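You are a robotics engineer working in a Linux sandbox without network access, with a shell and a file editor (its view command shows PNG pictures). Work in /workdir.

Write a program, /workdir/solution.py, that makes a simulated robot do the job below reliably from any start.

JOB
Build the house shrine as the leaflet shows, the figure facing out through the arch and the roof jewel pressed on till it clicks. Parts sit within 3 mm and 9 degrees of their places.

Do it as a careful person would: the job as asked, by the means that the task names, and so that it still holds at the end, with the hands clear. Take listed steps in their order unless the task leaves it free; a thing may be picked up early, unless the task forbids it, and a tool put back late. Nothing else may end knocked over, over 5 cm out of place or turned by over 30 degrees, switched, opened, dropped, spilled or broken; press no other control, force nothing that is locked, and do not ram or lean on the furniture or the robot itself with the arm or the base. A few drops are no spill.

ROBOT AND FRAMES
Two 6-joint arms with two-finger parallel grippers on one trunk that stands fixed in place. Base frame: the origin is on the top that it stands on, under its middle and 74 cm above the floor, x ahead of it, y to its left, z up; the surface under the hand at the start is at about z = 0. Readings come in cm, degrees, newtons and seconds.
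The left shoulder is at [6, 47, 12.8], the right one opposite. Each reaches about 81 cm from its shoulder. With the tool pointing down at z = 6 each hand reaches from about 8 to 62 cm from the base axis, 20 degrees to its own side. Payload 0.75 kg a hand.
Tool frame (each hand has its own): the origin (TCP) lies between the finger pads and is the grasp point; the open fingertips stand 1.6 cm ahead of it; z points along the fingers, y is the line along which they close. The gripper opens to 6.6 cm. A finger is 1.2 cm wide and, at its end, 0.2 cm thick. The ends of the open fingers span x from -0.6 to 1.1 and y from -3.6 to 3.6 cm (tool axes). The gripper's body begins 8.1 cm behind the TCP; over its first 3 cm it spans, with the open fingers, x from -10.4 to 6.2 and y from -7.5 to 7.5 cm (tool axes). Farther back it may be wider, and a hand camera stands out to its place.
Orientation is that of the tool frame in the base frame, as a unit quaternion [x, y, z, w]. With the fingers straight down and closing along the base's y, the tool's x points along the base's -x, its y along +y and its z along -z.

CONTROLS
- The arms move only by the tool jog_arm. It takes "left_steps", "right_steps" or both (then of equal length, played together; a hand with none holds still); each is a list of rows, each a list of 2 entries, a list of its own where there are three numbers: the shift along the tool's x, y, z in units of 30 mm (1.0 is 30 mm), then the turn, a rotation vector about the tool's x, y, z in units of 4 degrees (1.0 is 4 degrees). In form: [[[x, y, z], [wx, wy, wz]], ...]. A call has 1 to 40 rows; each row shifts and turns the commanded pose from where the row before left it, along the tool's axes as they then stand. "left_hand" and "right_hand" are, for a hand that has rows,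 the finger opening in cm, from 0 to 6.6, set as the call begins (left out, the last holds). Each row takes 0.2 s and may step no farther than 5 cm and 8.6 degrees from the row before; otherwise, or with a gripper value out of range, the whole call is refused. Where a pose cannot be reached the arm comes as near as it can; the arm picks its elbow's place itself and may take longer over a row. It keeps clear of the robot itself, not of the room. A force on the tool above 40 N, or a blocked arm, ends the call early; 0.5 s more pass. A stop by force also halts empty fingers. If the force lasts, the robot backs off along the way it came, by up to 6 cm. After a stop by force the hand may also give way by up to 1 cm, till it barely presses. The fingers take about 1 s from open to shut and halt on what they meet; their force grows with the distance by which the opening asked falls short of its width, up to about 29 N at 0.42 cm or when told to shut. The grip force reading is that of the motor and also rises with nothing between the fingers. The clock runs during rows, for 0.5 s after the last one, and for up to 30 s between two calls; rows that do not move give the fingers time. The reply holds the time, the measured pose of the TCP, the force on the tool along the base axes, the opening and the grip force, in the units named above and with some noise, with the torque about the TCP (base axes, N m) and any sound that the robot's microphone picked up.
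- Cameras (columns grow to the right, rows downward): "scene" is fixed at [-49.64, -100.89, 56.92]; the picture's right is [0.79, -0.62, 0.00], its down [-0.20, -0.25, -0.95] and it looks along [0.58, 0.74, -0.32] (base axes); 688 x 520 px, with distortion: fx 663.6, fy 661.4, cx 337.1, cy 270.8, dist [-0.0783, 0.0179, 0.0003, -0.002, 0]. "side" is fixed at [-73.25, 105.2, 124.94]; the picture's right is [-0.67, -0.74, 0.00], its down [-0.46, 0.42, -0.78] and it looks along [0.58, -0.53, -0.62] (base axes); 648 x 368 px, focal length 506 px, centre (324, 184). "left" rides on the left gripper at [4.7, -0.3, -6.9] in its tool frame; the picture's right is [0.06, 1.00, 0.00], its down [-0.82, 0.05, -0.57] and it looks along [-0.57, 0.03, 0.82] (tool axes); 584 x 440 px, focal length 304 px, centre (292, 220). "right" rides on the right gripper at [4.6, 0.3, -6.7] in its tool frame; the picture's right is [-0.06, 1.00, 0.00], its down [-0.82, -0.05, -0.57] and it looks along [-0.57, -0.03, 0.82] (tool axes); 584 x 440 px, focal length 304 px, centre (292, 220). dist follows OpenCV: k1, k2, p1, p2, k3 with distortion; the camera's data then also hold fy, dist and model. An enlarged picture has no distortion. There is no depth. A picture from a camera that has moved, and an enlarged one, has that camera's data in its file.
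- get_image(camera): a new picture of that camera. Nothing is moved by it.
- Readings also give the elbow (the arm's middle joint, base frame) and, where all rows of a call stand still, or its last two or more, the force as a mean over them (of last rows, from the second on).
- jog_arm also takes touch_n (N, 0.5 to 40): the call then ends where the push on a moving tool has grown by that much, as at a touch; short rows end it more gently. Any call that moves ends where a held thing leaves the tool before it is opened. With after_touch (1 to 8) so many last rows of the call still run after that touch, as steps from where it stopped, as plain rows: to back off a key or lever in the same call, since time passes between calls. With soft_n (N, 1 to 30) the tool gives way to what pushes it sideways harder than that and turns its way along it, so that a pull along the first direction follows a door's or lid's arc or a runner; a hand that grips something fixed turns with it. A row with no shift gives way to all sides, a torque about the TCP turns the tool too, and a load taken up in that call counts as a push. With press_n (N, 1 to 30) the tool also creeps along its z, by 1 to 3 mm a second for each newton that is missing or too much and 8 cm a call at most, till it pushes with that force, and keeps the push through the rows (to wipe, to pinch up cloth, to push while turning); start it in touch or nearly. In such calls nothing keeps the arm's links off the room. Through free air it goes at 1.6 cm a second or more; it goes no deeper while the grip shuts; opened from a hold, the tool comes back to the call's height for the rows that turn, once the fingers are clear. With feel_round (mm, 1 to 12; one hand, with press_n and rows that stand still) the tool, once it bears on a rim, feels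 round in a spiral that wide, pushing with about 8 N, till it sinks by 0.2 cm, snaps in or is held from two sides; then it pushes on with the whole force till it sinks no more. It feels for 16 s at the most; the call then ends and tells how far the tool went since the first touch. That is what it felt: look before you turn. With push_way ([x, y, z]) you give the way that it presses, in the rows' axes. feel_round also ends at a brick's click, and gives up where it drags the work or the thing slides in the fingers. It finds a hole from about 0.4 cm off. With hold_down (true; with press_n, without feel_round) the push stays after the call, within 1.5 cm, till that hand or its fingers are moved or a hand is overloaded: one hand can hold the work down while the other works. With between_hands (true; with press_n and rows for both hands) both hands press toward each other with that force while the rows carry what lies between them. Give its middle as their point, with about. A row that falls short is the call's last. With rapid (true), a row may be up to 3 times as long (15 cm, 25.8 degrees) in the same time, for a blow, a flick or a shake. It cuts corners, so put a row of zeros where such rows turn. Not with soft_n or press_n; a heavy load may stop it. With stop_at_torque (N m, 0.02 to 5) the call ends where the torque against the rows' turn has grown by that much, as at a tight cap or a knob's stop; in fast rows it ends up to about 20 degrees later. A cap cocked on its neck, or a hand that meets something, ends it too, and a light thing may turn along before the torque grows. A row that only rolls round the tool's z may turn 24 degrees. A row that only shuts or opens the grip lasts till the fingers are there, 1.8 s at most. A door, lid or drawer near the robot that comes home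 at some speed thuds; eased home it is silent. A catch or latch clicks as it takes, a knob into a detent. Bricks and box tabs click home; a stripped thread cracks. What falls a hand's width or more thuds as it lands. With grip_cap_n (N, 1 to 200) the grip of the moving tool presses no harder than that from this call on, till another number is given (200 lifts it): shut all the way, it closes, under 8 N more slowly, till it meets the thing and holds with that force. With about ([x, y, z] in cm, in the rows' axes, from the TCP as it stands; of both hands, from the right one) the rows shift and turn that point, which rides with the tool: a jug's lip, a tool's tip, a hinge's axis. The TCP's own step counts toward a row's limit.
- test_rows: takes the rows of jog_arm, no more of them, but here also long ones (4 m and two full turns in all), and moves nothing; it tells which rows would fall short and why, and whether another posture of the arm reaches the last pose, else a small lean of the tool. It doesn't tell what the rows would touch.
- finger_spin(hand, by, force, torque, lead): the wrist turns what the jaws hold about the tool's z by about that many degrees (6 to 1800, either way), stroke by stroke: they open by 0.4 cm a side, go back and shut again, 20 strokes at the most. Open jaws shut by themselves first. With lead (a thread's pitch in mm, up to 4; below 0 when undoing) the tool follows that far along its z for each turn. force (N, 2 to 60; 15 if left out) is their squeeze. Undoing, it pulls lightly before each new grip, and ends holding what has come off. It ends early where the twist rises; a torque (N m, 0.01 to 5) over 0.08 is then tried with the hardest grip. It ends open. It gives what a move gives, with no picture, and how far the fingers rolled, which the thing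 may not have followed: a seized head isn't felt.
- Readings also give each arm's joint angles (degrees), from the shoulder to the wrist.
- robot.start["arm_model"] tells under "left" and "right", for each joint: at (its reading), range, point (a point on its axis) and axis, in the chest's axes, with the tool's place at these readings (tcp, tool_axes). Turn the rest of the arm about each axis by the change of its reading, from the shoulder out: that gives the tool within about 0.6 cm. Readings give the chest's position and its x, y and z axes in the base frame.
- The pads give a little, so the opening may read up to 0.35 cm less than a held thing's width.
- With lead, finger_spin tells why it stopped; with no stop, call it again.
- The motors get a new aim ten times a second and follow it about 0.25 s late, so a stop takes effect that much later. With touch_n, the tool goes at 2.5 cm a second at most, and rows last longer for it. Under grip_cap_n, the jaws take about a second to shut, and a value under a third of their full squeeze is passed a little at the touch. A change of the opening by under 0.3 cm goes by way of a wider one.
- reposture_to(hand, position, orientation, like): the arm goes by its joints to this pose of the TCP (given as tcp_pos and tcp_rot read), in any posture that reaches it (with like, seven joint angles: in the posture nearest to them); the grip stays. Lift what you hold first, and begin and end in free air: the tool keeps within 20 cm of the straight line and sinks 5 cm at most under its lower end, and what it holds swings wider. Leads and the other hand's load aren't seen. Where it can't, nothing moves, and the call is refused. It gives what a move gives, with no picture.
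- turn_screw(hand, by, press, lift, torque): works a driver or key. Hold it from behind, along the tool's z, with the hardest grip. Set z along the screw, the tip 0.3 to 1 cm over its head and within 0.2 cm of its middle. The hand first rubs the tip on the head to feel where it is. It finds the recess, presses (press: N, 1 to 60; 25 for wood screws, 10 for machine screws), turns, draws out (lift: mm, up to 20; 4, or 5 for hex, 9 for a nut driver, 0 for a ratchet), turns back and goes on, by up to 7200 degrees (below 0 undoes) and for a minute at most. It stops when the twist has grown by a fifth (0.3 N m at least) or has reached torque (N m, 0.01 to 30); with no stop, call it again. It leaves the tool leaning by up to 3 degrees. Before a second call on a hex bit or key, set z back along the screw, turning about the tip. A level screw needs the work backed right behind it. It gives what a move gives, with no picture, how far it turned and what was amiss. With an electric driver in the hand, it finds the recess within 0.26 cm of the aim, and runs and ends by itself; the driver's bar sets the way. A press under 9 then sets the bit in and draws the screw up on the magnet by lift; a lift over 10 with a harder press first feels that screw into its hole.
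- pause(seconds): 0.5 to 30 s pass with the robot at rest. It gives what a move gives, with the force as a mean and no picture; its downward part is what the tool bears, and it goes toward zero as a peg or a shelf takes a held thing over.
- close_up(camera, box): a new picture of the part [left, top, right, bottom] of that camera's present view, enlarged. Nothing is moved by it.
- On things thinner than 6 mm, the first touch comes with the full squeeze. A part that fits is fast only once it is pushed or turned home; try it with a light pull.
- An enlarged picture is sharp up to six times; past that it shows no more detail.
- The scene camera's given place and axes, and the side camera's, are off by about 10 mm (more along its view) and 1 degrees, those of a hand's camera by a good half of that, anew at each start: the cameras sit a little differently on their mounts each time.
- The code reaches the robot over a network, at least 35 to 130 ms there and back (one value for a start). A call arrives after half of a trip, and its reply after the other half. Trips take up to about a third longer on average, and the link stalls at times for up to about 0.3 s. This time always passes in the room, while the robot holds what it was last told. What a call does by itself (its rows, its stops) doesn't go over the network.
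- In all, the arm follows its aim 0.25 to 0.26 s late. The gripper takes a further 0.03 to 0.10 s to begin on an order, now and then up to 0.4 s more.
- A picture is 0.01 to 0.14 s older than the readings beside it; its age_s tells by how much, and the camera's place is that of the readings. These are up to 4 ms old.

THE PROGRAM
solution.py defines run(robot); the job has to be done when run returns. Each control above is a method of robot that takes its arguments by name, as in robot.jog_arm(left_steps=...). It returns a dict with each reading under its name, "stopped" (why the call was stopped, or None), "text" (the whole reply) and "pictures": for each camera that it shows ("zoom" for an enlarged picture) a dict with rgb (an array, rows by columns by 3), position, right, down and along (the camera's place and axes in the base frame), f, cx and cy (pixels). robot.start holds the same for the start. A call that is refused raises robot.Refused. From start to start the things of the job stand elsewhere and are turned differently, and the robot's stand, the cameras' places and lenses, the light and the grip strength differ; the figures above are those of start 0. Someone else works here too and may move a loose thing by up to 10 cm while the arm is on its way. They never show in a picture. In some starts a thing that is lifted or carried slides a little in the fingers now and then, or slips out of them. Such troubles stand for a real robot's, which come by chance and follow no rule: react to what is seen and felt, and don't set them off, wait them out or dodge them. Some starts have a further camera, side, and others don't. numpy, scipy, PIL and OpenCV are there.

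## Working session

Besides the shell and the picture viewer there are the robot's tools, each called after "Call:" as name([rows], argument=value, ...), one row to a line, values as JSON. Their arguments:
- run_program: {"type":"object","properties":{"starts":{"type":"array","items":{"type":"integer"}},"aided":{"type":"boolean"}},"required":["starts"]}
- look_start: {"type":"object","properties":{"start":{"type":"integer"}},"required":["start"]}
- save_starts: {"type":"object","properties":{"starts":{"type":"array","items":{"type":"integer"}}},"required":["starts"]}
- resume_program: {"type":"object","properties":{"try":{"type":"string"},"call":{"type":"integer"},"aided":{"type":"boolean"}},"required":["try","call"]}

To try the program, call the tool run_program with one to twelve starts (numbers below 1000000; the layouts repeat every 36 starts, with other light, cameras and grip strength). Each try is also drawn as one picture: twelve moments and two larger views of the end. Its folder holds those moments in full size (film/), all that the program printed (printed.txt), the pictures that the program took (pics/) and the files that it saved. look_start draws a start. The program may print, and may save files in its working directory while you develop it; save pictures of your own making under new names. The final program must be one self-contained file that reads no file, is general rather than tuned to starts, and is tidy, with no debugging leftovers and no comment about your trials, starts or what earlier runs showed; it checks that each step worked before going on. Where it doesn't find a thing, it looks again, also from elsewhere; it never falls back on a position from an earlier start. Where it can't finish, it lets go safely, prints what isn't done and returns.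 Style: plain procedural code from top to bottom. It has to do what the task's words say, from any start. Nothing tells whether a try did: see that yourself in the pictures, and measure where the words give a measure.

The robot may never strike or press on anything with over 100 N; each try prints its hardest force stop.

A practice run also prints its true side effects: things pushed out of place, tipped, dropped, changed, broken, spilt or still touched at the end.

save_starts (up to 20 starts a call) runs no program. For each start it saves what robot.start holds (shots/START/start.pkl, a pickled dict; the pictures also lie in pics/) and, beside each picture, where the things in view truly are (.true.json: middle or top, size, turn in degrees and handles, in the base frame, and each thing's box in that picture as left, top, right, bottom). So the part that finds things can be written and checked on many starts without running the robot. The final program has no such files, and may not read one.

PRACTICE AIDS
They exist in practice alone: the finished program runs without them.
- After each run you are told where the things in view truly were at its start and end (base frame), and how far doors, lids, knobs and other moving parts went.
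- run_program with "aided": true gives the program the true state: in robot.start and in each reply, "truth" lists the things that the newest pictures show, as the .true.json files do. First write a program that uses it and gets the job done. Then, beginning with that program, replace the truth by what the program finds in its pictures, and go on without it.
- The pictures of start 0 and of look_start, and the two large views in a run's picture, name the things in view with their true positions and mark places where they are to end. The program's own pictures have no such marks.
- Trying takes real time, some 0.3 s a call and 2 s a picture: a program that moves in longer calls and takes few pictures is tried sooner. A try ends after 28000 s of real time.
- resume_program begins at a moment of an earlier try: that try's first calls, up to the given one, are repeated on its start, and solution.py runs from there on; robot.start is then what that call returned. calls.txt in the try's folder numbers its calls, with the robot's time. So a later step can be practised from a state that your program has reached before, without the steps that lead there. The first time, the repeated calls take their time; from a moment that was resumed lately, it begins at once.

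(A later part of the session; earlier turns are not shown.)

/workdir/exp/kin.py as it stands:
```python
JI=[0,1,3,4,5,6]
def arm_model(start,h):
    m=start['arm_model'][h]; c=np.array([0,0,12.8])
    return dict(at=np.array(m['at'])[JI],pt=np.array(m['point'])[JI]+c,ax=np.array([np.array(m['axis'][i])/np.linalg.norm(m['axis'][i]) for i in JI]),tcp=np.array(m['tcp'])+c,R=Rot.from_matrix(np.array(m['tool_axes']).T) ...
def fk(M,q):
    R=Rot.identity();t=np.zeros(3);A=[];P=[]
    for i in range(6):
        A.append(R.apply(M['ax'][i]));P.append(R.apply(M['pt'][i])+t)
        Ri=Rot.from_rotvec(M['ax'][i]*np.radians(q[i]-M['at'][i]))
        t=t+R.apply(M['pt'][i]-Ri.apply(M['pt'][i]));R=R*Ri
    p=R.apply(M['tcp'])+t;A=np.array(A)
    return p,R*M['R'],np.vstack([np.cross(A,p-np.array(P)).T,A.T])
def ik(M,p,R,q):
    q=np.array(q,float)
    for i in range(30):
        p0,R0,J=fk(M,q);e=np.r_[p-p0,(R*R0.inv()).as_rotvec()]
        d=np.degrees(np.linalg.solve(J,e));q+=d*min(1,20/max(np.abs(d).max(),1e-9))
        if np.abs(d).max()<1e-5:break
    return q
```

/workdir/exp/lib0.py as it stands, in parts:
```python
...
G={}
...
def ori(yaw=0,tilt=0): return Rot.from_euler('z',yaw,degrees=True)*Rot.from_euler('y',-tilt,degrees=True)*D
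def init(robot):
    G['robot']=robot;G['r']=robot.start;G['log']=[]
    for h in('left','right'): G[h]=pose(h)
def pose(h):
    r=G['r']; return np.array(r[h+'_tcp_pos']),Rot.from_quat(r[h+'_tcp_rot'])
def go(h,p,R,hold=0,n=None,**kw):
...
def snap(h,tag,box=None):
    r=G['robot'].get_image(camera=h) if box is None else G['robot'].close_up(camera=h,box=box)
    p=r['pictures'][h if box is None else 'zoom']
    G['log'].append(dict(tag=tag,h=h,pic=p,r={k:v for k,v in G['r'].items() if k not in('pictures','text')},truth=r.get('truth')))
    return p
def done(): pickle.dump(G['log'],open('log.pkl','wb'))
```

Call:
run_program(starts=[0,5])

```text
start 0: the program ran to its end; ended at 85 s after 67 calls; force stops 0; side effects: none; picture: runs/006_start0/film.png
truly, at the start (base frame, cm): shrine base middle [17.3, 3.4, 1.7], turned -88.0 degrees; lotus seat middle [37.3, 0.4, 1.3], turned -165.0 degrees; robed figure middle [47.5, -1.9, 3.7], turned -47.0 degrees; leaf halo middle [32.0, -29.4, 6.6], turned -7.0 degrees; lattice panel middle [34.1, -11.7, 6.5], turned -7.0 degrees; arch panel middle [33.6, -16.1, 6.5], turned -7.0 degrees; lattice panel middle [33.1, -20.5, 6.5], turned -7.0 degrees; plain panel middle [32.6, -24.8, 6.5], turned -7.0 degrees; grooved post middle [17.2, 33.8, 8.0], turned -68.0 degrees; grooved post middle [19.0, 29.1, 8.0], turned -68.0 degrees; grooved post middle [20.9, 24.5, 8.0], turned -68.0 degrees; grooved post middle [22.8, 19.8, 8.0], turned -68.0 degrees; ceiling board middle [42.1, 22.8, 1.2], turned -107.0 degrees; shrine roof middle [42.6, 44.2, 3.0], turned -51.0 degrees; candlestick middle [31.4, 1.8, 3.2], turned -53.0 degrees; candlestick middle [60.2, -25.0, 3.2], turned 144.0 degrees
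truly, at the end (base frame, cm): shrine base middle [17.3, 3.4, 1.7], turned -88.0 degrees; lotus seat middle [37.3, 0.4, 1.3], turned -165.0 degrees; robed figure middle [47.5, -1.9, 3.7], turned -47.0 degrees; leaf halo middle [32.0, -29.4, 6.6], turned -7.0 degrees; lattice panel middle [34.1, -11.7, 6.5], turned -7.0 degrees; arch panel middle [33.6, -16.1, 6.5], turned -7.0 degrees; lattice panel middle [33.1, -20.5, 6.5], turned -7.0 degrees; plain panel middle [32.6, -24.8, 6.5], turned -7.0 degrees; grooved post middle [17.2, 33.8, 8.0], turned -68.0 degrees; grooved post middle [19.0, 29.1, 8.0], turned -68.0 degrees; grooved post middle [20.9, 24.5, 8.0], turned -68.0 degrees; grooved post middle [22.8, 19.8, 8.0], turned -68.0 degrees; ceiling board middle [42.1, 22.8, 1.2], turned -107.0 degrees; shrine roof middle [42.6, 44.2, 3.0], turned -51.0 degrees; candlestick middle [31.4, 1.8, 3.2], turned -53.0 degrees; candlestick middle [60.2, -25.0, 3.2], turned 144.0 degrees
83.52223920822144

start 5: the program ran to its end; ended at 80 s after 67 calls; force stops 0; side effects: none; picture: runs/006_start5/film.png
truly, at the start (base frame, cm): shrine base middle [40.2, -1.3, 1.7], turned 90.0 degrees; lotus seat middle [22.9, -24.2, 1.3], turned 25.0 degrees; robed figure middle [44.4, -17.0, 3.7], turned 91.0 degrees; leaf halo middle [38.2, -43.0, 6.6], turned 2.0 degrees; lattice panel middle [37.4, -25.3, 6.5], turned 2.0 degrees; arch panel middle [37.6, -29.7, 6.5], turned 2.0 degrees; lattice panel middle [37.8, -34.1, 6.5], turned 2.0 degrees; plain panel middle [38.0, -38.5, 6.5], turned 2.0 degrees; grooved post middle [19.9, 33.0, 8.0], turned -56.0 degrees; grooved post middle [22.7, 28.9, 8.0], turned -56.0 degrees; grooved post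 middle [25.5, 24.7, 8.0], turned -56.0 degrees; grooved post middle [28.3, 20.6, 8.0], turned -56.0 degrees; ceiling board middle [42.6, 17.6, 1.2], turned -84.0 degrees; shrine roof middle [46.6, 42.0, 3.0], turned 79.0 degrees; candlestick middle [36.2, -15.5, 3.2], turned -149.0 degrees; candlestick middle [26.8, 9.5, 3.2], turned 71.0 degrees
truly, at the end (base frame, cm): shrine base middle [40.2, -1.3, 1.7], turned 90.0 degrees; lotus seat middle [22.9, -24.2, 1.3], turned 25.0 degrees; robed figure middle [44.4, -17.0, 3.7], turned 91.0 degrees; leaf halo middle [38.2, -43.0, 6.6], turned 2.0 degrees; lattice panel middle [37.4, -25.3, 6.5], turned 2.0 degrees; arch panel middle [37.6, -29.7, 6.5], turned 2.0 degrees; lattice panel middle [37.8, -34.1, 6.5], turned 2.0 degrees; plain panel middle [38.0, -38.5, 6.5], turned 2.0 degrees; grooved post middle [19.9, 33.0, 8.0], turned -56.0 degrees; grooved post middle [22.7, 28.9, 8.0], turned -56.0 degrees; grooved post middle [25.5, 24.7, 8.0], turned -56.0 degrees; grooved post middle [28.3, 20.6, 8.0], turned -56.0 degrees; ceiling board middle [42.6, 17.6, 1.2], turned -84.0 degrees; shrine roof middle [46.6, 42.0, 3.0], turned 79.0 degrees; candlestick middle [36.2, -15.5, 3.2], turned -149.0 degrees; candlestick middle [26.8, 9.5, 3.2], turned 71.0 degrees
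75.291015625
```

```bash
cd /workdir; ls runs; python3 - <<'E'
import pickle,numpy as np,glob
np.set_printoptions(precision=2,suppress=True,linewidth=150)
Ls=[pickle.load(open(f,'rb')) for f in sorted(glob.glob('runs/*/L.pkl'))]
for a,b in zip(*Ls): print(a[0],a[2]-a[1],b[2]-b[1],a[5])
E
```

```text
003_start0
004_start0
005_start0
006_start0
006_start5
0 [-0.09 -1.26  1.45 -0.02 -0.76 -0.22] [ 0.04  0.34 -1.44 -0.25  0.82  0.04] 1.6
(0, 1) [-0.05 -1.43  1.81 -0.03 -0.96  0.13] [ 0.08  0.35 -0.55 -0.29  0.17  0.14] 2.9
(0, -0.02) [-0.03 -1.03  1.11  0.   -0.49  0.15] [ 0.11  0.44  0.28 -0.25 -0.18  0.17] 4.1
(0, -0.05) [ 0.02 -0.85  0.83  0.   -0.39  0.04] [ 0.14  0.26  0.59 -0.18 -0.41  0.19] 5.4
(0, -0.1) [ 0.11 -0.94  1.06  0.   -0.53 -0.09] [ 0.26  0.66 -2.04 -0.25  1.1   0.17] 6.6
(0, -0.3) [ 0.28  0.79 -2.55 -0.14  1.54 -0.05] [ 0.31  0.6  -1.56 -0.39  0.86 -0.15] 7.9
(0, -1) [ 0.12  0.62 -1.78 -0.03  1.01 -0.02] [ 0.24  1.26 -2.33 -0.25  1.2  -0.12] 9.2
(0, 0.02) [ 0.11  0.93 -2.35 -0.11  1.36 -0.04] [ 0.16  1.06 -1.17 -0.19  0.55 -0.03] 10.5
(0, 0.05) [ 0.07  0.33 -0.17 -0.15  0.04  0.07] [ 0.14  0.8  -0.69 -0.29  0.27 -0.05] 11.8
(0, 0.1) [-0.03  0.33 -0.17 -0.15  0.04  0.07] [ 0.02  1.04 -1.56 -0.22  0.8  -0.03] 13.0
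(0, 0.3) [-0.11  0.55 -0.64 -0.15  0.28 -0.06] [-0.1   0.93 -1.45 -0.22  0.81  0.14] 14.2
(0, 1) [-0.14  0.58 -0.65 -0.22  0.36 -0.04] [ 0.01  1.13 -2.31 -0.29  1.14  0.07] 15.5
(1, 1) [-0.16 -0.81  0.84 -0.15 -0.42 -0.03] [-0.03  0.16 -1.54 -0.18  0.82  0.09] 16.7
(1, -0.02) [-0.15 -0.68  0.6  -0.15 -0.3  -0.02] [ 0.01  0.34 -1.77 -0.25  0.98  0.09] 18.0
(1, -0.05) [-0.09  0.32 -1.27 -0.11  0.79 -0.06] [ 0.02  0.19 -1.2  -0.25  0.62  0.1 ] 19.2
(1, -0.1) [-0.06  0.52 -1.5  -0.19  1.   -0.06] [ 0.01  1.34 -3.34 -0.22  1.87  0.1 ] 20.5
(1, -0.3) [-0.07  0.63 -1.02  0.14  0.5  -0.04] [ 0.01  1.57 -0.62 -0.19  0.2   0.12] 21.7
(1, -1) [-0.03  1.36  0.09 -0.15  0.04 -0.01] [ 0.04  2.97 -2.76 -0.37  1.56  0.06] 23.0
(1, 0.02) [-0.04  1.4  -0.09 -0.15  0.16 -0.02] [ 0.05  3.   -2.93 -0.37  1.68  0.08] 24.3
(1, 0.05) [-0.04  1.44 -0.31 -0.15  0.29 -0.02] [ 0.07  2.85 -2.93 -0.4   1.62  0.08] 25.5
(1, 0.1) [-0.02  1.25 -0.19 -0.19  0.1  -0.02] [ 0.1   2.84 -3.17 -0.4   1.77 -0.01] 26.7
(1, 0.3) [-0.03  1.46 -2.89 -0.04  1.69 -0.08] [ 0.13  2.38 -2.96 -0.4   1.72  0.02] 28.3
(1, 1) [-0.03  1.24 -3.87 -0.    2.04 -0.07] [ 0.16  1.44 -2.62 -0.47  1.42  0.02] 29.5
(2, 1) [-0.    1.06 -3.94 -0.08  1.81  0.04] [ 0.14  0.81 -1.66 -0.29  0.47  0.09] 30.7
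(2, -0.02) [-0.04  0.9  -3.53  0.03  1.63  0.06] [ 0.14  1.22 -2.38 -0.26  0.96  0.1 ] 32.0
(2, -0.05) [-0.01  0.91 -3.38 -0.04  1.61  0.05] [ 0.13  1.03 -1.92 -0.26  0.74  0.1 ] 33.3
(2, -0.1) [-0.04  1.01 -2.24  0.02  1.22  0.05] [ 0.13  1.03 -1.82 -0.26  0.74  0.1 ] 34.5
(2, -0.3) [-0.07  0.87 -1.37  0.02  0.78  0.03] [ 0.16  1.9  -3.19 -0.33  1.64  0.09] 35.7
(2, -1) [-0.05  1.41 -3.1  -0.15  1.76 -0.04] [ 0.15  2.07 -3.85 -0.22  1.94  0.12] 37.0
(2, 0.02) [-0.05  1.3  -2.85 -0.15  1.6  -0.04] [ 0.12  1.87 -2.46 -0.22  1.15  0.1 ] 38.2
(2, 0.05) [-0.06  1.36 -2.86 -0.15  1.5  -0.04] [ 0.12  1.81 -2.36 -0.22  1.07  0.1 ] 39.5
(2, 0.1) [ 0.02  0.79 -0.37 -0.29  0.08 -0.03] [ 0.11  2.3  -4.21 -0.22  2.31  0.09] 40.8
(2, 0.3) [-0.02  1.33 -1.77  0.13  0.9   0.01] [ 0.1   1.72 -1.15 -0.19  0.53  0.09] 42.0
(2, 1) [-0.02  0.64 -1.16  0.05  0.49 -0.02] [ 0.11  2.03 -2.71 -0.23  1.44  0.09] 43.3
(3, 1) [ 0.01  1.64 -4.09 -0.04  2.26  0.09] [ 0.14  1.92 -2.99 -0.23  1.73  0.13] 44.5
(3, -0.02) [-0.02  1.07 -1.76  0.07  0.98  0.08] [ 0.15  1.55 -2.33 -0.25  1.29  0.11] 45.7
(3, -0.05) [-0.02  0.98 -1.53  0.12  0.85  0.07] [ 0.15  1.65 -2.57 -0.19  1.43  0.11] 47.0
(3, -0.1) [ 0.    1.21 -1.94  0.15  1.11 -0.04] [ 0.14  2.27 -5.15 -0.12  2.82  0.11] 48.3
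(3, -0.3) [-0.03  1.15 -0.93 -0.13  0.51  0.  ] [ 0.14  1.58 -1.97  0.02  0.94  0.01] 49.5
(3, -1) [-0.04  1.03 -0.72  0.3   0.36 -0.03] [ 0.08  1.52 -1.79  0.1   0.81 -0.  ] 50.7
(3, 0.02) [-0.01  0.8  -0.3   0.18  0.11 -0.05] [ 0.1   1.81 -2.32  0.    1.15 -0.01] 52.0
(3, 0.05) [-0.01  0.84 -0.4   0.13  0.16 -0.05] [ 0.1   1.67 -2.04 -0.05  1.   -0.02] 53.2
(3, 0.1) [-0.02  1.01 -0.74  0.03  0.34  0.06] [ 0.1   1.67 -2.04 -0.15  1.   -0.02] 54.5
(3, 0.3) [-0.04  1.15 -1.16 -0.02  0.49  0.15] [ 0.14  1.51 -1.5  -0.44  0.62  0.02] 55.7
(3, 1) [-0.03  1.42 -2.08 -0.06  1.3   0.02] [ 0.14  2.08 -3.24 -0.44  1.7   0.02] 57.0
(4, 1) [-0.04  0.89 -0.63 -0.1   0.05  0.1 ] [ 0.15  1.72 -1.5  -0.35  0.62  0.06] 58.2
(4, -0.02) [-0.04  0.73 -0.31 -0.1  -0.09  0.1 ] [ 0.16  1.81 -1.72 -0.35  0.78  0.07] 59.5
(4, -0.05) [-0.03  0.64 -0.11 -0.1  -0.14  0.11] [ 0.12  1.5  -1.18 -0.28  0.5   0.07] 60.8
(4, -0.1) [-0.03  0.76 -0.41 -0.1   0.13  0.11] [ 0.12  1.57 -2.82 -0.23  1.5  -0.01] 62.0
(4, -0.3) [-0.    1.42 -3.   -0.16  1.63  0.02] [ 0.12  1.78 -3.27 -0.23  2.04 -0.  ] 63.3
(4, -1) [-0.04  1.38 -2.71  0.02  1.52  0.05] [ 0.15  1.74 -2.61 -0.19  1.76  0.14] 64.5
(4, 0.02) [-0.03  1.31 -2.51  0.02  1.37  0.06] [ 0.16  1.36 -1.91 -0.23  1.26  0.13] 65.7
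(4, 0.05) [-0.01  1.57 -2.96 -0.05  1.61  0.05] [ 0.14  1.39 -1.94 -0.2   0.95  0.12] 67.0
(4, 0.1) [ 0.01  1.13 -2.06 -0.05  1.04  0.07] [ 0.14  1.3  -1.71 -0.2   0.72  0.12] 68.2
(4, 0.3) [ 0.04  1.27 -2.02 -0.09  0.82  0.19] [ 0.15  1.2  -1.66 -0.23  0.72  0.12] 69.5
(4, 1) [ 0.02  0.56  0.24 -0.11 -0.48  0.04] [ 0.16  1.71 -2.26 -0.2   1.21  0.04] 70.7
(5, 1) [-0.02  0.92 -0.88  0.    0.59 -0.03] [ 0.1   2.1  -3.31 -0.06  1.93 -0.14] 72.0
(5, -0.02) [-0.02  1.05 -1.2   0.    0.77 -0.01] [ 0.15  2.13 -3.42 -0.16  1.95 -0.13] 73.3
(5, -0.05) [-0.02  1.14 -1.41  0.    0.9   0.05] [ 0.11  1.93 -3.08 -0.1   1.72 -0.08] 74.5
(5, -0.1) [ 0.07  0.75 -0.7  -0.21  0.44  0.14] [ 0.12  1.79 -2.96 -0.13  1.57  0.01] 75.9
(5, -0.3) [ 0.06  0.74 -0.72 -0.22  0.48  0.07] [ 0.14  1.87 -3.74 -0.2   1.95  0.42] 77.2
(5, -1) [ 0.03  1.06 -0.55 -0.08  0.38  0.19] [ 0.11  1.64 -3.68 -0.26  1.97  0.45] 78.4
(5, 0.02) [ 0.05  0.69  0.06 -0.11 -0.02  0.29] [ 0.12  1.81 -4.03 -0.26  2.15  0.44] 79.6
(5, 0.05) [ 0.06  1.09 -0.82 -0.11  0.46  0.26] [ 0.14  1.91 -4.26 -0.26  2.27  0.41] 80.9
(5, 0.1) [ 0.04  1.03 -0.91 -0.11  0.6   0.14] [ 0.2   2.06 -4.54 -0.44  2.44  0.28] 82.1
(5, 0.3) [ 0.06  0.85 -0.58 -0.22  0.4  -0.19] [ 0.17  1.77 -3.27 -0.19  1.74 -0.05] 83.5
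(5, 1) [ 0.05  0.75 -0.29 -0.    0.16 -0.08] [ 0.13  1.52 -0.58 -0.08  0.2  -0.38] 84.7
```

```bash
cd /workdir; python3 - <<'E'
import pickle,numpy as np,glob
exec(open('exp/lib0.py').read());exec(open('exp/kin.py').read())
np.set_printoptions(precision=2,suppress=True,linewidth=170)
L=pickle.load(open('runs/006_start0/L.pkl','rb'));M=arm_model(pickle.load(open('shots/0/start.pkl','rb')),'right')
for a in L[:36]: print(a[0],a[3]-a[1],'cmd err',(a[6]-fk(M,a[1])[0])*10,'fk err',(a[6]-fk(M,a[3])[0])*10,a[4])
print(L[0][1],L[0][3])
E
```

```text
0 [-0.08 -1.12  1.12 -0.04 -0.52 -0.24] cmd err [-0.2 -1.9  4.4] fk err [ 0.16  0.1  -0.33] [-2.2, -3.9, -2.0]
(0, 1) [-0.08 -1.22  1.52 -0.04 -0.72  0.06] cmd err [-0.53 -1.8   4.2 ] fk err [-0.22  0.19  0.45] [1.2, 0.0, 1.8]
(0, -0.02) [-0.06 -1.22  1.52 -0.04 -0.72  0.06] cmd err [-0.77 -1.6   4.  ] fk err [-0.32  0.29  0.25] [0.6, 0.3, 1.2]
(0, -0.05) [-0.01 -1.22  1.62 -0.04 -0.82  0.06] cmd err [-0.94 -1.05  3.7 ] fk err [-0.25  0.39  0.42] [0.3, 1.1, 1.4]
(0, -0.1) [ 0.09 -1.02  1.32 -0.04 -0.72 -0.04] cmd err [-1.59 -0.56  3.4 ] fk err [-0.39  0.04  0.49] [-3.2, -5.2, -3.7]
(0, -0.3) [ 0.29  0.88 -2.78 -0.04  1.68 -0.04] cmd err [-2.3   0.34  4.8 ] fk err [ 0.32 -0.15 -0.24] [-2.6, -4.0, -1.8]
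(0, -1) [ 0.09  0.78 -2.08 -0.14  1.18 -0.04] cmd err [-0.94  0.29  2.8 ] fk err [-0.51  0.27  0.09] [-0.6, -0.7, 0.2]
(0, 0.02) [ 0.07  0.78 -1.98 -0.14  1.08 -0.04] cmd err [-0.69  0.19  2.6 ] fk err [-0.55  0.07  0.35] [0.0, 0.7, 1.4]
(0, 0.05) [ 0.02  0.48 -0.48 -0.14  0.18 -0.04] cmd err [ 0.27  0.73 -2.1 ] fk err [-0.47  0.13 -0.07] [1.7, 2.7, 2.1]
(0, 0.1) [-0.08  0.58 -0.58 -0.14  0.28 -0.04] cmd err [ 1.    0.22 -2.1 ] fk err [-0.46  0.15  0.36] [0.6, 0.3, 0.1]
(0, 0.3) [-0.08  0.58 -0.68 -0.14  0.28 -0.04] cmd err [ 1.7 -0.1 -1.9] fk err [ 0.18 -0.27  0.1 ] [-0.4, -0.4, -0.5]
(0, 1) [-0.18  0.28 -0.08 -0.14  0.08 -0.04] cmd err [ 1.97 -0.5  -2.1 ] fk err [0.04 0.3  0.01] [2.8, 2.9, 2.6]
(1, 1) [-0.18 -0.62  0.52 -0.14 -0.22 -0.04] cmd err [ 0.94 -2.01  3.33] fk err [-0.17  0.03  0.21] [-2.8, -3.9, -1.6]
(1, -0.02) [-0.18 -0.6   0.52 -0.14 -0.22 -0.04] cmd err [ 0.96 -1.87  3.25] fk err [-0.17  0.13  0.31] [-2.1, -4.5, -2.6]
(1, -0.05) [-0.08  0.15 -0.88 -0.14  0.58  0.06] cmd err [ 0.61 -1.19  3.1 ] fk err [0.04 0.03 0.32] [0.9, 1.2, 1.3]
(1, -0.1) [-0.08  0.45 -1.38 -0.14  0.98 -0.04] cmd err [ 0.53 -1.22  2.31] fk err [ 0.08  0.19 -0.12] [-3.6, -5.2, -3.3]
(1, -0.3) [-0.08  0.75 -1.38  0.06  0.68  0.06] cmd err [ 0.56  0.48 -0.87] fk err [-0.29  0.18 -0.61] [-2.8, -4.8, -2.3]
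(1, -1) [-0.08  1.35  0.02 -0.14  0.08  0.06] cmd err [  2.04   1.75 -12.48] fk err [-0.33  0.28 -0.37] [2.7, 3.3, 0.6]
(1, 0.02) [-0.08  1.33  0.12 -0.14  0.08  0.06] cmd err [  2.01   1.61 -12.  ] fk err [-0.26  0.28  0.4 ] [3.3, 3.4, 1.0]
(1, 0.05) [-0.08  1.28  0.12 -0.14  0.08  0.06] cmd err [  1.95   1.52 -11.36] fk err [-0.26  0.28  0.6 ] [1.7, 3.3, 1.7]
(1, 0.1) [-0.08  1.08  0.12 -0.14 -0.02  0.06] cmd err [  2.03   1.64 -10.27] fk err [-0.15  0.45 -0.09] [1.8, 2.6, 1.6]
(1, 0.3) [-0.08  1.28 -2.48  0.06  1.38  0.06] cmd err [0.47 0.   0.4 ] fk err [-0.28 -0.16  0.3 ] [0.1, 1.1, 0.7]
(1, 1) [-0.08  0.98 -3.38  0.06  1.78  0.06] cmd err [ 0.04 -0.51  6.83] fk err [-0.13  0.22 -0.09] [-1.4, -1.3, -0.4]
(2, 1) [-0.08  1.08 -3.98  0.06  1.88  0.06] cmd err [0.42 0.12 8.86] fk err [-0.13  0.28  0.03] [-0.3, 0.1, 1.1]
(2, -0.02) [-0.08  1.08 -3.96  0.06  1.88  0.06] cmd err [ 0.31 -0.    8.37] fk err [-0.23  0.18 -0.37] [0.2, 0.2, 0.2]
(2, -0.05) [-0.08  1.18 -3.81  0.06  1.88  0.06] cmd err [ 0.27 -0.05  7.54] fk err [-0.28  0.09  0.38] [-0.7, -1.0, 0.5]
(2, -0.1) [-0.08  0.88 -1.91  0.06  0.98  0.06] cmd err [0.5  0.14 1.47] fk err [-0.28 -0.06  0.42] [-0.6, 0.2, 0.4]
(2, -0.3) [-0.08  0.78 -1.11 -0.04  0.58  0.06] cmd err [ 0.79  0.23 -1.42] fk err [-0.37  0.01  0.36] [1.1, 2.0, 1.4]
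(2, -1) [-0.08  1.38 -2.91 -0.24  1.68 -0.04] cmd err [ 0.83 -0.46  1.74] fk err [-0.44  0.25  0.59] [1.5, 1.1, 1.2]
(2, 0.02) [-0.08  1.38 -2.93 -0.24  1.58 -0.04] cmd err [ 0.85 -0.34  1.53] fk err [-0.64  0.06  0.29] [1.8, 2.1, 1.7]
(2, 0.05) [-0.08  1.28 -2.78 -0.24  1.48 -0.04] cmd err [1.18 0.   1.07] fk err [-0.31  0.41 -0.38] [1.9, 1.7, 1.7]
(2, 0.1) [ 0.02  0.88 -0.48 -0.24  0.18  0.06] cmd err [ 1.54  1.   -5.37] fk err [ 0.14 -0.07  0.27] [3.9, 4.3, 1.6]
(2, 0.3) [ 0.02  1.18 -1.48  0.16  0.68  0.06] cmd err [ 0.64  1.39 -3.67] fk err [ 0.27 -0.37 -0.01] [-2.1, -3.9, -3.6]
(2, 1) [ 0.02  0.98 -1.78  0.06  0.88  0.06] cmd err [ 0.52  0.82 -0.34] fk err [ 0.26 -0.21  0.1 ] [-1.1, -1.2, -0.6]
(3, 1) [ 0.02  1.78 -4.28  0.06  2.38  0.06] cmd err [0.11 0.01 4.34] fk err [ 0.27 -0.27  0.34] [-1.6, -1.9, 0.0]
(3, -0.02) [ 0.02  1.28 -2.08  0.08  1.18  0.06] cmd err [ 0.46  0.64 -1.36] fk err [ 0.3  -0.3   0.34] [1.7, 2.3, 2.5]
[ 55.38  41.42  21.58   0.04 117.02  55.34] [ 55.3  40.3  22.7   0.  116.5  55.1]
```

```bash
cd /workdir; cat exp/lib0.py exp/kin.py > solution.py; cat >> solution.py <<'E'
def run(robot):
    init(robot); h='right'; M=arm_model(robot.start,h)
    go('left',[25,30,30],ori(0))
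    go(h,[22,-5,22],ori(0),hold=2)
    go(h,[17,0,22],ori(0,-30),hold=4); snap(h,'b')
    go(h,[19,3,14],ori(0,-20),hold=4); snap(h,'b')
    go(h,[17,-2,14],ori(60,0),hold=4); snap(h,'b')
    go(h,[17,-7,20],ori(90,0),hold=4); snap(h,'b')
    go(h,[20,-14,30],ori(140,60),hold=4); snap(h,'trunk')
    go(h,[17,-5,20],ori(60,0),hold=2)
    go(h,[17,-5,12],ori(0),hold=2)
    q=ik(M,*G[h],M['at']);L=[]
    def rec(tag):
        qm=ik(M,*pose(h),q)
        L.append((tag,q.copy(),qm,np.array(G['r'][h+'_joint angles'])[JI],G['r'][h+'_ft_force'],G['r']['time_s'],pose(h)[0]))
    rec('0')
    for j in range(3):
        for d in (1,-0.02,-0.05,-0.1,-0.3,-1,0.02,0.05,0.1,0.3,1):
            q[j]+=d; go(h,*fk(M,q)[:2],hold=2); rec((j,d))
    pickle.dump(L,open('L.pkl','wb'))
    go(h,[17,-7,12],ori(0),right_hand=0,hold=3)
    print(go(h,[17,-7,3.2],ori(0),n=8))
    for y in (-4,-2,0,2,3.5): print(go(h,[17,y,3.2],ori(0),n=6))
    go(h,[17,0,15],ori(0))
    done()
E
```

```text
(no output)
```

Call:
run_program(starts=[0], aided=true)

```text
start 0: the program ran to its end; ended at 82 s after 55 calls; force stops 0; side effects: none; picture: runs/007_start0/film.png
truly, at the start (base frame, cm): shrine base middle [17.3, 3.4, 1.7], turned -88.0 degrees; lotus seat middle [37.3, 0.4, 1.3], turned -165.0 degrees; robed figure middle [47.5, -1.9, 3.7], turned -47.0 degrees; leaf halo middle [32.0, -29.4, 6.6], turned -7.0 degrees; lattice panel middle [34.1, -11.7, 6.5], turned -7.0 degrees; arch panel middle [33.6, -16.1, 6.5], turned -7.0 degrees; lattice panel middle [33.1, -20.5, 6.5], turned -7.0 degrees; plain panel middle [32.6, -24.8, 6.5], turned -7.0 degrees; grooved post middle [17.2, 33.8, 8.0], turned -68.0 degrees; grooved post middle [19.0, 29.1, 8.0],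 turned -68.0 degrees; grooved post middle [20.9, 24.5, 8.0], turned -68.0 degrees; grooved post middle [22.8, 19.8, 8.0], turned -68.0 degrees; ceiling board middle [42.1, 22.8, 1.2], turned -107.0 degrees; shrine roof middle [42.6, 44.2, 3.0], turned -51.0 degrees; candlestick middle [31.4, 1.8, 3.2], turned -53.0 degrees; candlestick middle [60.2, -25.0, 3.2], turned 144.0 degrees
truly, at the end (base frame, cm): shrine base middle [17.9, 11.0, 1.7], turned -94.0 degrees; lotus seat middle [37.3, 0.4, 1.3], turned -165.0 degrees; robed figure middle [47.5, -1.9, 3.7], turned -47.0 degrees; leaf halo middle [32.0, -29.4, 6.6], turned -7.0 degrees; lattice panel middle [34.1, -11.7, 6.5], turned -7.0 degrees; arch panel middle [33.6, -16.1, 6.5], turned -7.0 degrees; lattice panel middle [33.1, -20.5, 6.5], turned -7.0 degrees; plain panel middle [32.6, -24.8, 6.5], turned -7.0 degrees; grooved post middle [17.0, 35.3, 8.0], turned -66.0 degrees; grooved post middle [19.1, 30.7, 8.0], turned -66.0 degrees; grooved post middle [21.1, 26.2, 8.0], turned -66.0 degrees; grooved post middle [23.1, 21.7, 8.0], turned -66.0 degrees; ceiling board middle [42.1, 22.8, 1.2], turned -107.0 degrees; shrine roof middle [42.6, 44.2, 3.0], turned -51.0 degrees; candlestick middle [31.4, 1.8, 3.2], turned -53.0 degrees; candlestick middle [60.2, -25.0, 3.2], turned 144.0 degrees
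(array([1. , 2. , 7.5]), array([ 0.8 , -0.57,  0.11]), [-0.2, 0.7, 1.7])
(array([ 3. , -4.3,  3.2]), array([ 0.11, -0.34,  0.23]), [-1.7, -8.2, 2.4])
(array([ 2.9, -3.7,  4.1]), array([ 0.  , -0.46,  0.  ]), [-1.1, -7.5, 1.8])
(array([ 2. , -4.3,  3.7]), array([ 0.  , -0.46,  0.  ]), [0.0, -7.8, -0.5])
(array([ 2.6, -4.1,  3.5]), array([-0.11, -0.46,  0.  ]), [-1.5, -9.9, 0.9])
(array([ 2.8, -3.2,  3.4]), array([-0.11, -0.46,  0.  ]), [-0.7, -8.3, 0.9])
```

```bash
cd /workdir; python3 - <<'E'
import pickle,numpy as np,glob
exec(open('exp/lib0.py').read());exec(open('exp/kin.py').read())
np.set_printoptions(precision=2,suppress=True,linewidth=170)
L=pickle.load(open('runs/007_start0/L.pkl','rb'));M=arm_model(pickle.load(open('shots/0/start.pkl','rb')),'right')
print(L[0][1])
for a in L: print(a[0],a[2]-a[1],'err',np.round((a[6]-fk(M,a[1])[0])*10,1),a[4])
f=sorted(glob.glob('runs/007_start0/pics/*right.png'))[1:]
t=[cv2.imread(x) for x in f];t.append(t[0]*0)
cv2.imwrite('/tmp/a.png',np.vstack([np.hstack(t[i:i+3]) for i in range(0,6,3)]))
E
```

```text
[75.32 16.97 88.07  0.05 74.98 75.26]
0 [ 0.13 -0.93 -0.1  -0.48  0.09 -0.1 ] err [0.7 0.1 7.6] [0.7, 0.5, 1.7]
(0, 1) [-0.05 -0.76  0.04 -0.43  0.03  0.25] err [ 1.7 -0.7  5.6] [-0.5, -2.3, 0.2]
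(0, -0.02) [-0.01 -0.69 -0.04 -0.46  0.14  0.29] err [ 1.5 -0.6  5.4] [0.1, -1.4, 0.5]
(0, -0.05) [ 0.05 -0.7   0.02 -0.46  0.09  0.3 ] err [ 1.  -0.6  5.2] [0.2, -1.9, 0.1]
(0, -0.1) [ 0.14 -0.68  0.05 -0.46  0.04  0.28] err [ 0.4 -0.4  4.9] [-0.7, -1.1, -0.1]
(0, -0.3) [ 0.11 -0.64  0.   -0.34  0.07  0.26] err [ 0.3 -0.3  4.8] [0.3, 1.5, 1.1]
(0, -1) [ 0.43 -0.62 -0.01 -0.45  0.03  0.3 ] err [-1.6  0.4  4.7] [-0.2, -0.6, 0.8]
(0, 0.02) [ 0.4  -0.55 -0.07 -0.48  0.14  0.3 ] err [-1.4  0.3  4.5] [-0.7, -0.5, 0.5]
(0, 0.05) [ 0.35 -0.54 -0.06 -0.48  0.12  0.3 ] err [-1.   0.2  4.4] [-0.4, -1.2, 0.4]
(0, 0.1) [ 0.08 -0.51  0.01 -0.25  0.08  0.07] err [ 0.2 -0.3  3.8] [0.7, 1.0, 1.0]
(0, 0.3) [-0.17 -0.51  0.07 -0.25  0.02  0.01] err [ 2.  -0.9  3.5] [1.1, 0.9, 1.9]
(0, 1) [-0.22 -0.58  0.2  -0.26 -0.04  0.16] err [ 2.2 -1.4  3.4] [-0.1, -0.2, 0.3]
(1, 1) [-0.14 -0.91  0.16 -0.26 -0.2   0.13] err [ 1.9 -0.4  6.1] [-0.3, 1.5, 1.5]
(1, -0.02) [-0.14 -0.86  0.22 -0.26 -0.28  0.13] err [ 1.9 -0.4  5.4] [-0.5, -0.6, 0.6]
(1, -0.05) [-0.11 -0.72  0.12 -0.29 -0.16  0.16] err [ 1.8 -0.3  4.8] [-0.1, -2.3, 0.4]
(1, -0.1) [-0.1  -0.62  0.13 -0.29 -0.18  0.18] err [ 1.7 -0.3  4. ] [-0.5, -3.4, 0.2]
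(1, -0.3) [ 0.02 -0.34  0.11 -0.49  0.17  0.35] err [ 1.2 -1.4  2. ] [-0.2, -1.3, -0.3]
(1, -1) [ 0.05  0.59  0.18 -0.34  0.09  0.46] err [ 0.4 -1.4 -5.4] [-0.2, -0.6, -1.6]
(1, 0.02) [ 0.04  0.58  0.11 -0.34  0.15  0.45] err [ 0.5 -1.3 -4.9] [-0.1, -1.0, -1.2]
(1, 0.05) [ 0.05  0.54  0.07 -0.34  0.18  0.45] err [ 0.5 -1.2 -4.4] [0.1, -0.5, -0.2]
(1, 0.1) [ 0.09  0.44  0.05 -0.46  0.17  0.52] err [ 0.6 -1.1 -3.6] [0.1, 0.8, 0.3]
(1, 0.3) [ 0.04  0.17 -0.01 -0.4  -0.01  0.46] err [ 1.  -0.2 -1.2] [1.0, 3.2, 1.0]
(1, 1) [ 0.06 -0.81 -0.02 -0.55  0.06  0.17] err [ 1.4 -0.3  6.3] [-0.3, -1.9, 1.2]
(2, 1) [ 0.07 -0.73 -0.23 -0.4   0.04  0.15] err [1.1 1.  6.6] [0.2, -0.6, 1.6]
(2, -0.02) [ 0.08 -0.73 -0.12 -0.4  -0.04  0.16] err [0.9 0.8 6.1] [0.5, -0.5, 0.1]
(2, -0.05) [ 0.08 -0.72 -0.05 -0.4  -0.07  0.16] err [0.9 0.5 5.7] [0.6, -0.9, 0.5]
(2, -0.1) [ 0.1  -0.72  0.07 -0.4  -0.09  0.17] err [0.7 0.1 5.1] [-0.6, -1.4, 0.1]
(2, -0.3) [ 0.06 -0.65  0.34 -0.32  0.    0.12] err [ 0.2 -1.6  3.2] [0.1, -1.2, 1.1]
(2, -1) [ 0.12 -0.57  0.46 -0.52  0.16  0.34] err [ 0.1 -2.8  2. ] [-1.5, -3.7, -0.6]
(2, 0.02) [ 0.13 -0.54  0.37 -0.52  0.2   0.35] err [ 0.2 -2.5  2.2] [-0.9, -1.9, 0.2]
(2, 0.05) [ 0.12 -0.58  0.36 -0.49  0.09  0.33] err [ 0.2 -2.1  2.6] [-0.5, -1.8, 0.3]
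(2, 0.1) [ 0.16 -0.66  0.41 -0.58 -0.11  0.28] err [ 0.3 -1.6  3. ] [0.6, -0.3, 1.0]
(2, 0.3) [ 0.11 -0.61  0.09 -0.35 -0.09  0.17] err [ 0.3 -0.1  4.2] [0.4, 1.5, 1.4]
(2, 1) [ 0.12 -0.55 -0.13 -0.32 -0.09  0.17] err [0.5 1.1 4.8] [0.0, 1.0, 1.1]
```

View /tmp/a.png

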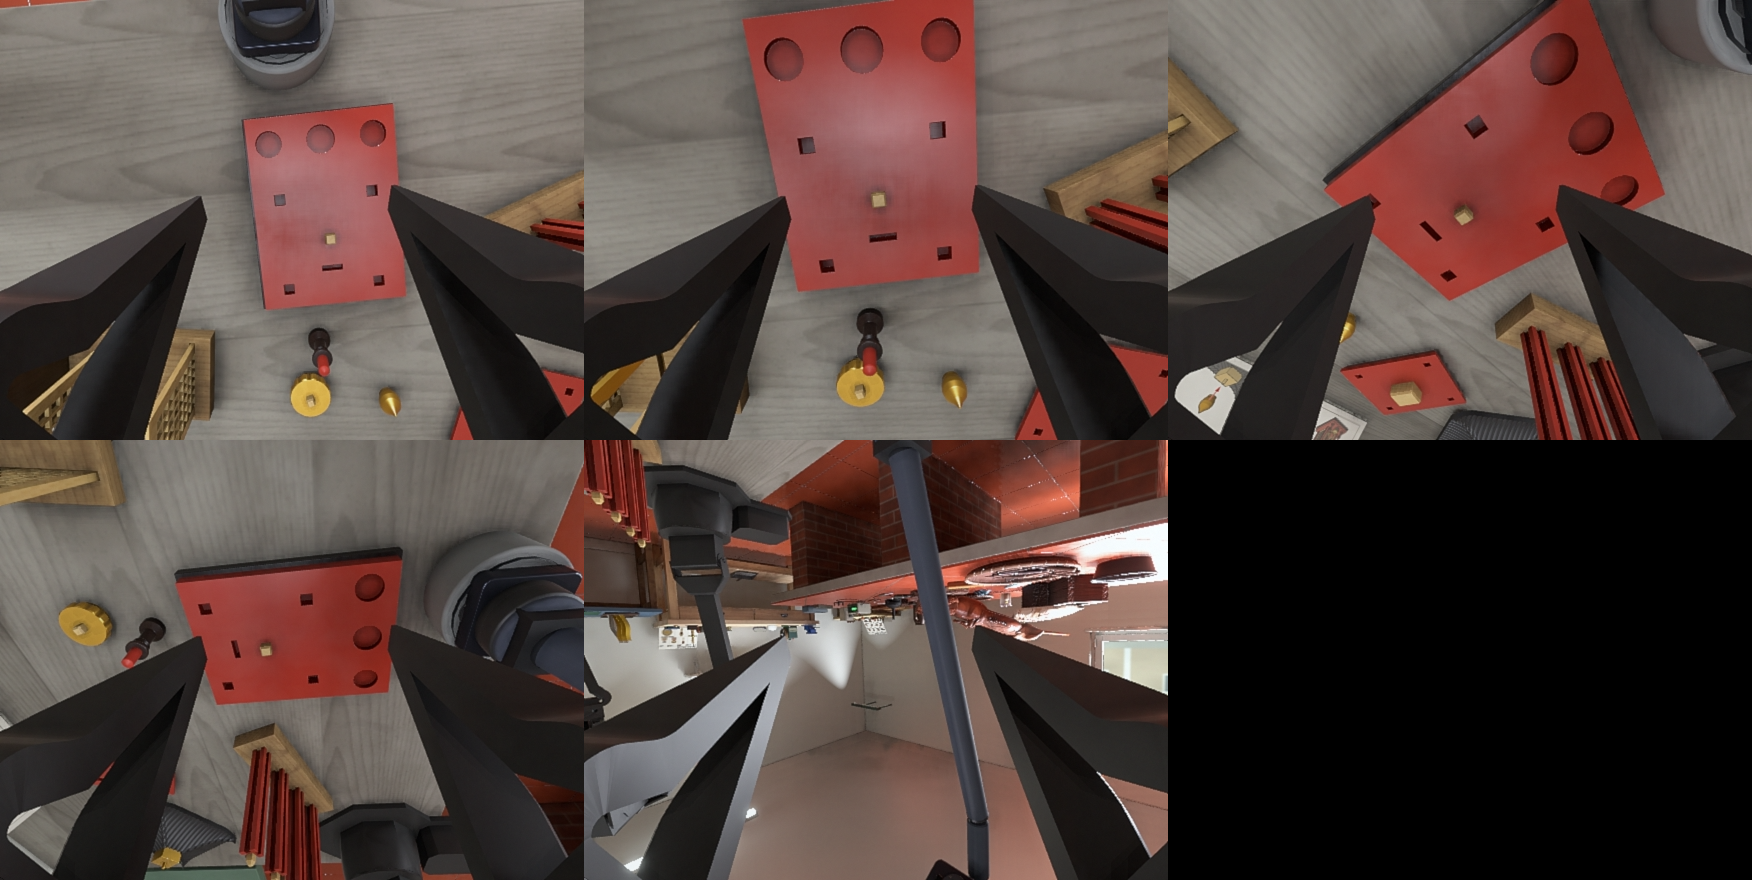

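```bash
cd /workdir
cat >> exp/lib0.py <<'E'
def look(h,T,yaw,elev,dist,tag,zoom=(),hold=5,via=True):
    "camera looks at T from azimuth yaw (viewing direction), elev degrees above the horizon; T lands on row ~95"
    R=ori(yaw,90-elev-12.5)
    d=Rot.from_euler('z',yaw,degrees=True).apply([np.cos(np.radians(elev)),0,-np.sin(np.radians(elev))])
    p=np.array(T)-dist*d-R.apply([4.65,0,-6.8])
    if via:
        p0,R0=G[h]; z=max(p0[2],p[2],21)
        if z>p0[2]+.1: go(h,[p0[0],p0[1],z],R0)
        go(h,[p[0],p[1],z],R)
    e=go(h,p,R,hold=hold)
    if np.abs(e[0]).max()>20: print(tag,'far',e)
    snap(h,tag)
    for w in zoom:
        snap(h,tag+'z',[292-w/2,max(0,95-w*.377),292+w/2,max(0,95-w*.377)+w*.753])
E
python3 - <<'E'
import pickle,numpy as np
d=pickle.load(open('/workdir/shots/0/start.pkl','rb'))['pictures']
def bp(c,u,v,z):
    c=d[c];r=c['along']+c['right']*(u-c['cx'])/c['f']+c['down']*(v-c['cy'])/c['f'];return c['position']+r*(z-c['position'][2])/r[2]
print(bp('scene',483,402,1),bp('scene',558,363,1),bp('right',62,240,1),bp('left',226,121,1.5),bp('scene',521,328,0))
E
cat exp/lib0.py exp/kin.py > solution.py; cat >> solution.py <<'E'
def run(robot):
    init(robot)
    h='right'
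    go('left',[25,30,27],ori(0))
    look(h,[47.5,-1.9,3.7],10,75,24,'figtop',[130])
    look(h,[47.5,-1.9,3.7],100,25,22,'figside',[170])
    look(h,[47.5,-1.9,3.7],60,45,22,'figside2',[170])
    look(h,[37.5,3,1.5],80,75,22,'lotustop',[260])
    look(h,[33.3,-18,7],10,75,27,'racktop',[300])
    look(h,[32,-29.4,6.6],80,20,24,'halo',[260])
    look(h,[33.3,-18,7],20,25,27,'rackside',[300])
    look(h,[47,-38,1.3],10,25,22,'bowlside',[130])
    look(h,[47,-38,1.3],10,80,20,'bowltop',[130])
    look(h,[27,-42,1.3],60,30,20,'lidside',[170])
    look(h,[27,-42,1.3],60,80,20,'lidtop',[170])
    go(h,[25,-35,25],ori(0))
    h='left'
    look(h,[37.5,4,2.5],-80,25,22,'small',[260,130])
    look(h,[20,27,14],-20,80,20,'posttop',[300,130])
    look(h,[20,27,8],-120,40,30,'postside',[300])
    look(h,[42.1,22.8,1],-20,80,26,'ceiltop',[260])
    look(h,[42.1,22.8,1],-60,25,24,'ceilside',[260])
    look(h,[42.6,44.2,3],-20,80,26,'rooftop',[330])
    look(h,[42.6,44.2,3],39,25,24,'roofside',[330,130])
    done()
E
```

```text
[ 29.10768253 -39.7417509    1.        ] [ 51.12012029 -39.01770975   1.        ] [ 51.31688761 -42.54109685   1.        ] [36.75646473  7.48809491  1.5       ] [ 60.89118762 -23.40845202   0.        ]
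```

```bash
cd /workdir; sed -i 's/\[47,-38,1.3\]/[50.5,-41,1.3]/g; s/\[27,-42,1.3\]/[28.5,-41,1.3]/g' solution.py
cat > mont.py <<'E'
import cv2,numpy as np,pickle,sys
def mont(ims,cols=3,out='/tmp/a.png',scale=1):
    ims=list(ims)
    while len(ims)%cols: ims.append(ims[0]*0)
    a=np.vstack([np.hstack(ims[i:i+cols]) for i in range(0,len(ims),cols)])
    cv2.imwrite(out,cv2.resize(a,None,fx=scale,fy=scale,interpolation=cv2.INTER_AREA))
def lab(im,t):
    im=np.ascontiguousarray(im);cv2.putText(im,str(t),(4,16),0,.55,(0,255,0),2);return im
if __name__=='__main__':
    L=pickle.load(open(sys.argv[1]+'/log.pkl','rb'))
    idx=eval(sys.argv[2])
    mont([lab(cv2.rotate(L[i]['pic']['rgb'][...,::-1],cv2.ROTATE_180),f"{i} {L[i]['tag']}") for i in idx],int(sys.argv[3]),scale=float(sys.argv[4]))
E
```

```text
(no output)
```

Call:
run_program(starts=[0])

```text
start 0: the program ran to its end; ended at 113 s after 89 calls; force stops 0; side effects: none; picture: runs/008_start0/film.png
truly, at the start (base frame, cm): shrine base middle [17.3, 3.4, 1.7], turned -88.0 degrees; lotus seat middle [37.3, 0.4, 1.3], turned -165.0 degrees; robed figure middle [47.5, -1.9, 3.7], turned -47.0 degrees; leaf halo middle [32.0, -29.4, 6.6], turned -7.0 degrees; lattice panel middle [34.1, -11.7, 6.5], turned -7.0 degrees; arch panel middle [33.6, -16.1, 6.5], turned -7.0 degrees; lattice panel middle [33.1, -20.5, 6.5], turned -7.0 degrees; plain panel middle [32.6, -24.8, 6.5], turned -7.0 degrees; grooved post middle [17.2, 33.8, 8.0], turned -68.0 degrees; grooved post middle [19.0, 29.1, 8.0], turned -68.0 degrees; grooved post middle [20.9, 24.5, 8.0], turned -68.0 degrees; grooved post middle [22.8, 19.8, 8.0], turned -68.0 degrees; ceiling board middle [42.1, 22.8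, 1.2], turned -107.0 degrees; shrine roof middle [42.6, 44.2, 3.0], turned -51.0 degrees; candlestick middle [31.4, 1.8, 3.2], turned -53.0 degrees; candlestick middle [60.2, -25.0, 3.2], turned 144.0 degrees
truly, at the end (base frame, cm): shrine base middle [17.3, 3.4, 1.7], turned -88.0 degrees; lotus seat middle [37.3, 0.4, 1.3], turned -165.0 degrees; robed figure middle [47.5, -1.9, 3.7], turned -47.0 degrees; leaf halo middle [32.0, -29.4, 6.6], turned -7.0 degrees; lattice panel middle [34.1, -11.7, 6.5], turned -7.0 degrees; arch panel middle [33.6, -16.1, 6.5], turned -7.0 degrees; lattice panel middle [33.1, -20.5, 6.5], turned -7.0 degrees; plain panel middle [32.6, -24.8, 6.5], turned -7.0 degrees; grooved post middle [17.2, 33.8, 8.0], turned -68.0 degrees; grooved post middle [19.0, 29.1, 8.0], turned -68.0 degrees; grooved post middle [20.9, 24.5, 8.0], turned -68.0 degrees; grooved post middle [22.8, 19.8, 8.0], turned -68.0 degrees; ceiling board middle [42.1, 22.8, 1.2], turned -107.0 degrees; shrine roof middle [42.6, 44.2, 3.0], turned -51.0 degrees; candlestick middle [31.4, 1.8, 3.2], turned -53.0 degrees; candlestick middle [60.2, -25.0, 3.2], turned 144.0 degrees
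figtop far (array([-71.8, -53.1, -18. ]), array([-2.21,  3.12, -5.68]), [0.1, 1.0, -2.3])
figside far (array([-82.1, -55. ,   6.2]), array([ 0.19,  0.84, -5.08]), [-0.1, -0.4, 1.9])
figside2 far (array([-77.5, -52.4,   7.5]), array([ 0.12,  1.02, -5.64]), [1.1, 1.4, 2.6])
lotustop far (array([-66.3, -44.5,  -6.7]), array([-1.5 ,  1.94, -5.65]), [2.2, 5.0, 2.5])
racktop far (array([-85. , -36.6,  -5.6]), array([-0.61,  1.76, -5.08]), [1.2, 1.8, 1.1])
halo far (array([-111. ,  -36.9,    0.7]), array([ 0.06,  0.9 , -5.17]), [-0.4, 0.2, 2.2])
rackside far (array([ -20.8, -176.9,   13.1]), array([ 3.77, -1.87, 37.87]), [0.3, -0.7, 2.7])
bowlside far (array([55.8, -1.9,  9.8]), array([ 3.46, -1.81, 37.97]), [0.7, -0.3, 2.3])
bowltop far (array([17.5, 65.3,  6.7]), array([ 3.91, -0.71, 37.82]), [3.0, 1.2, 1.6])
lidside far (array([125.3, -82.4,  -1.1]), array([ 3.57, -1.63, 37.68]), [-0.1, -0.5, 1.3])
lidtop far (array([ 60.5, -72.2,   5.8]), array([ 3.52, -1.79, 37.87]), [-0.1, -0.3, 1.5])
```

```bash
cd /workdir; python3 mont.py runs/008_start0 "[i for i in range(len(L)) if L[i]['tag'][-1]=='z'][:12]" 3 1
```

```text
(no output)
```

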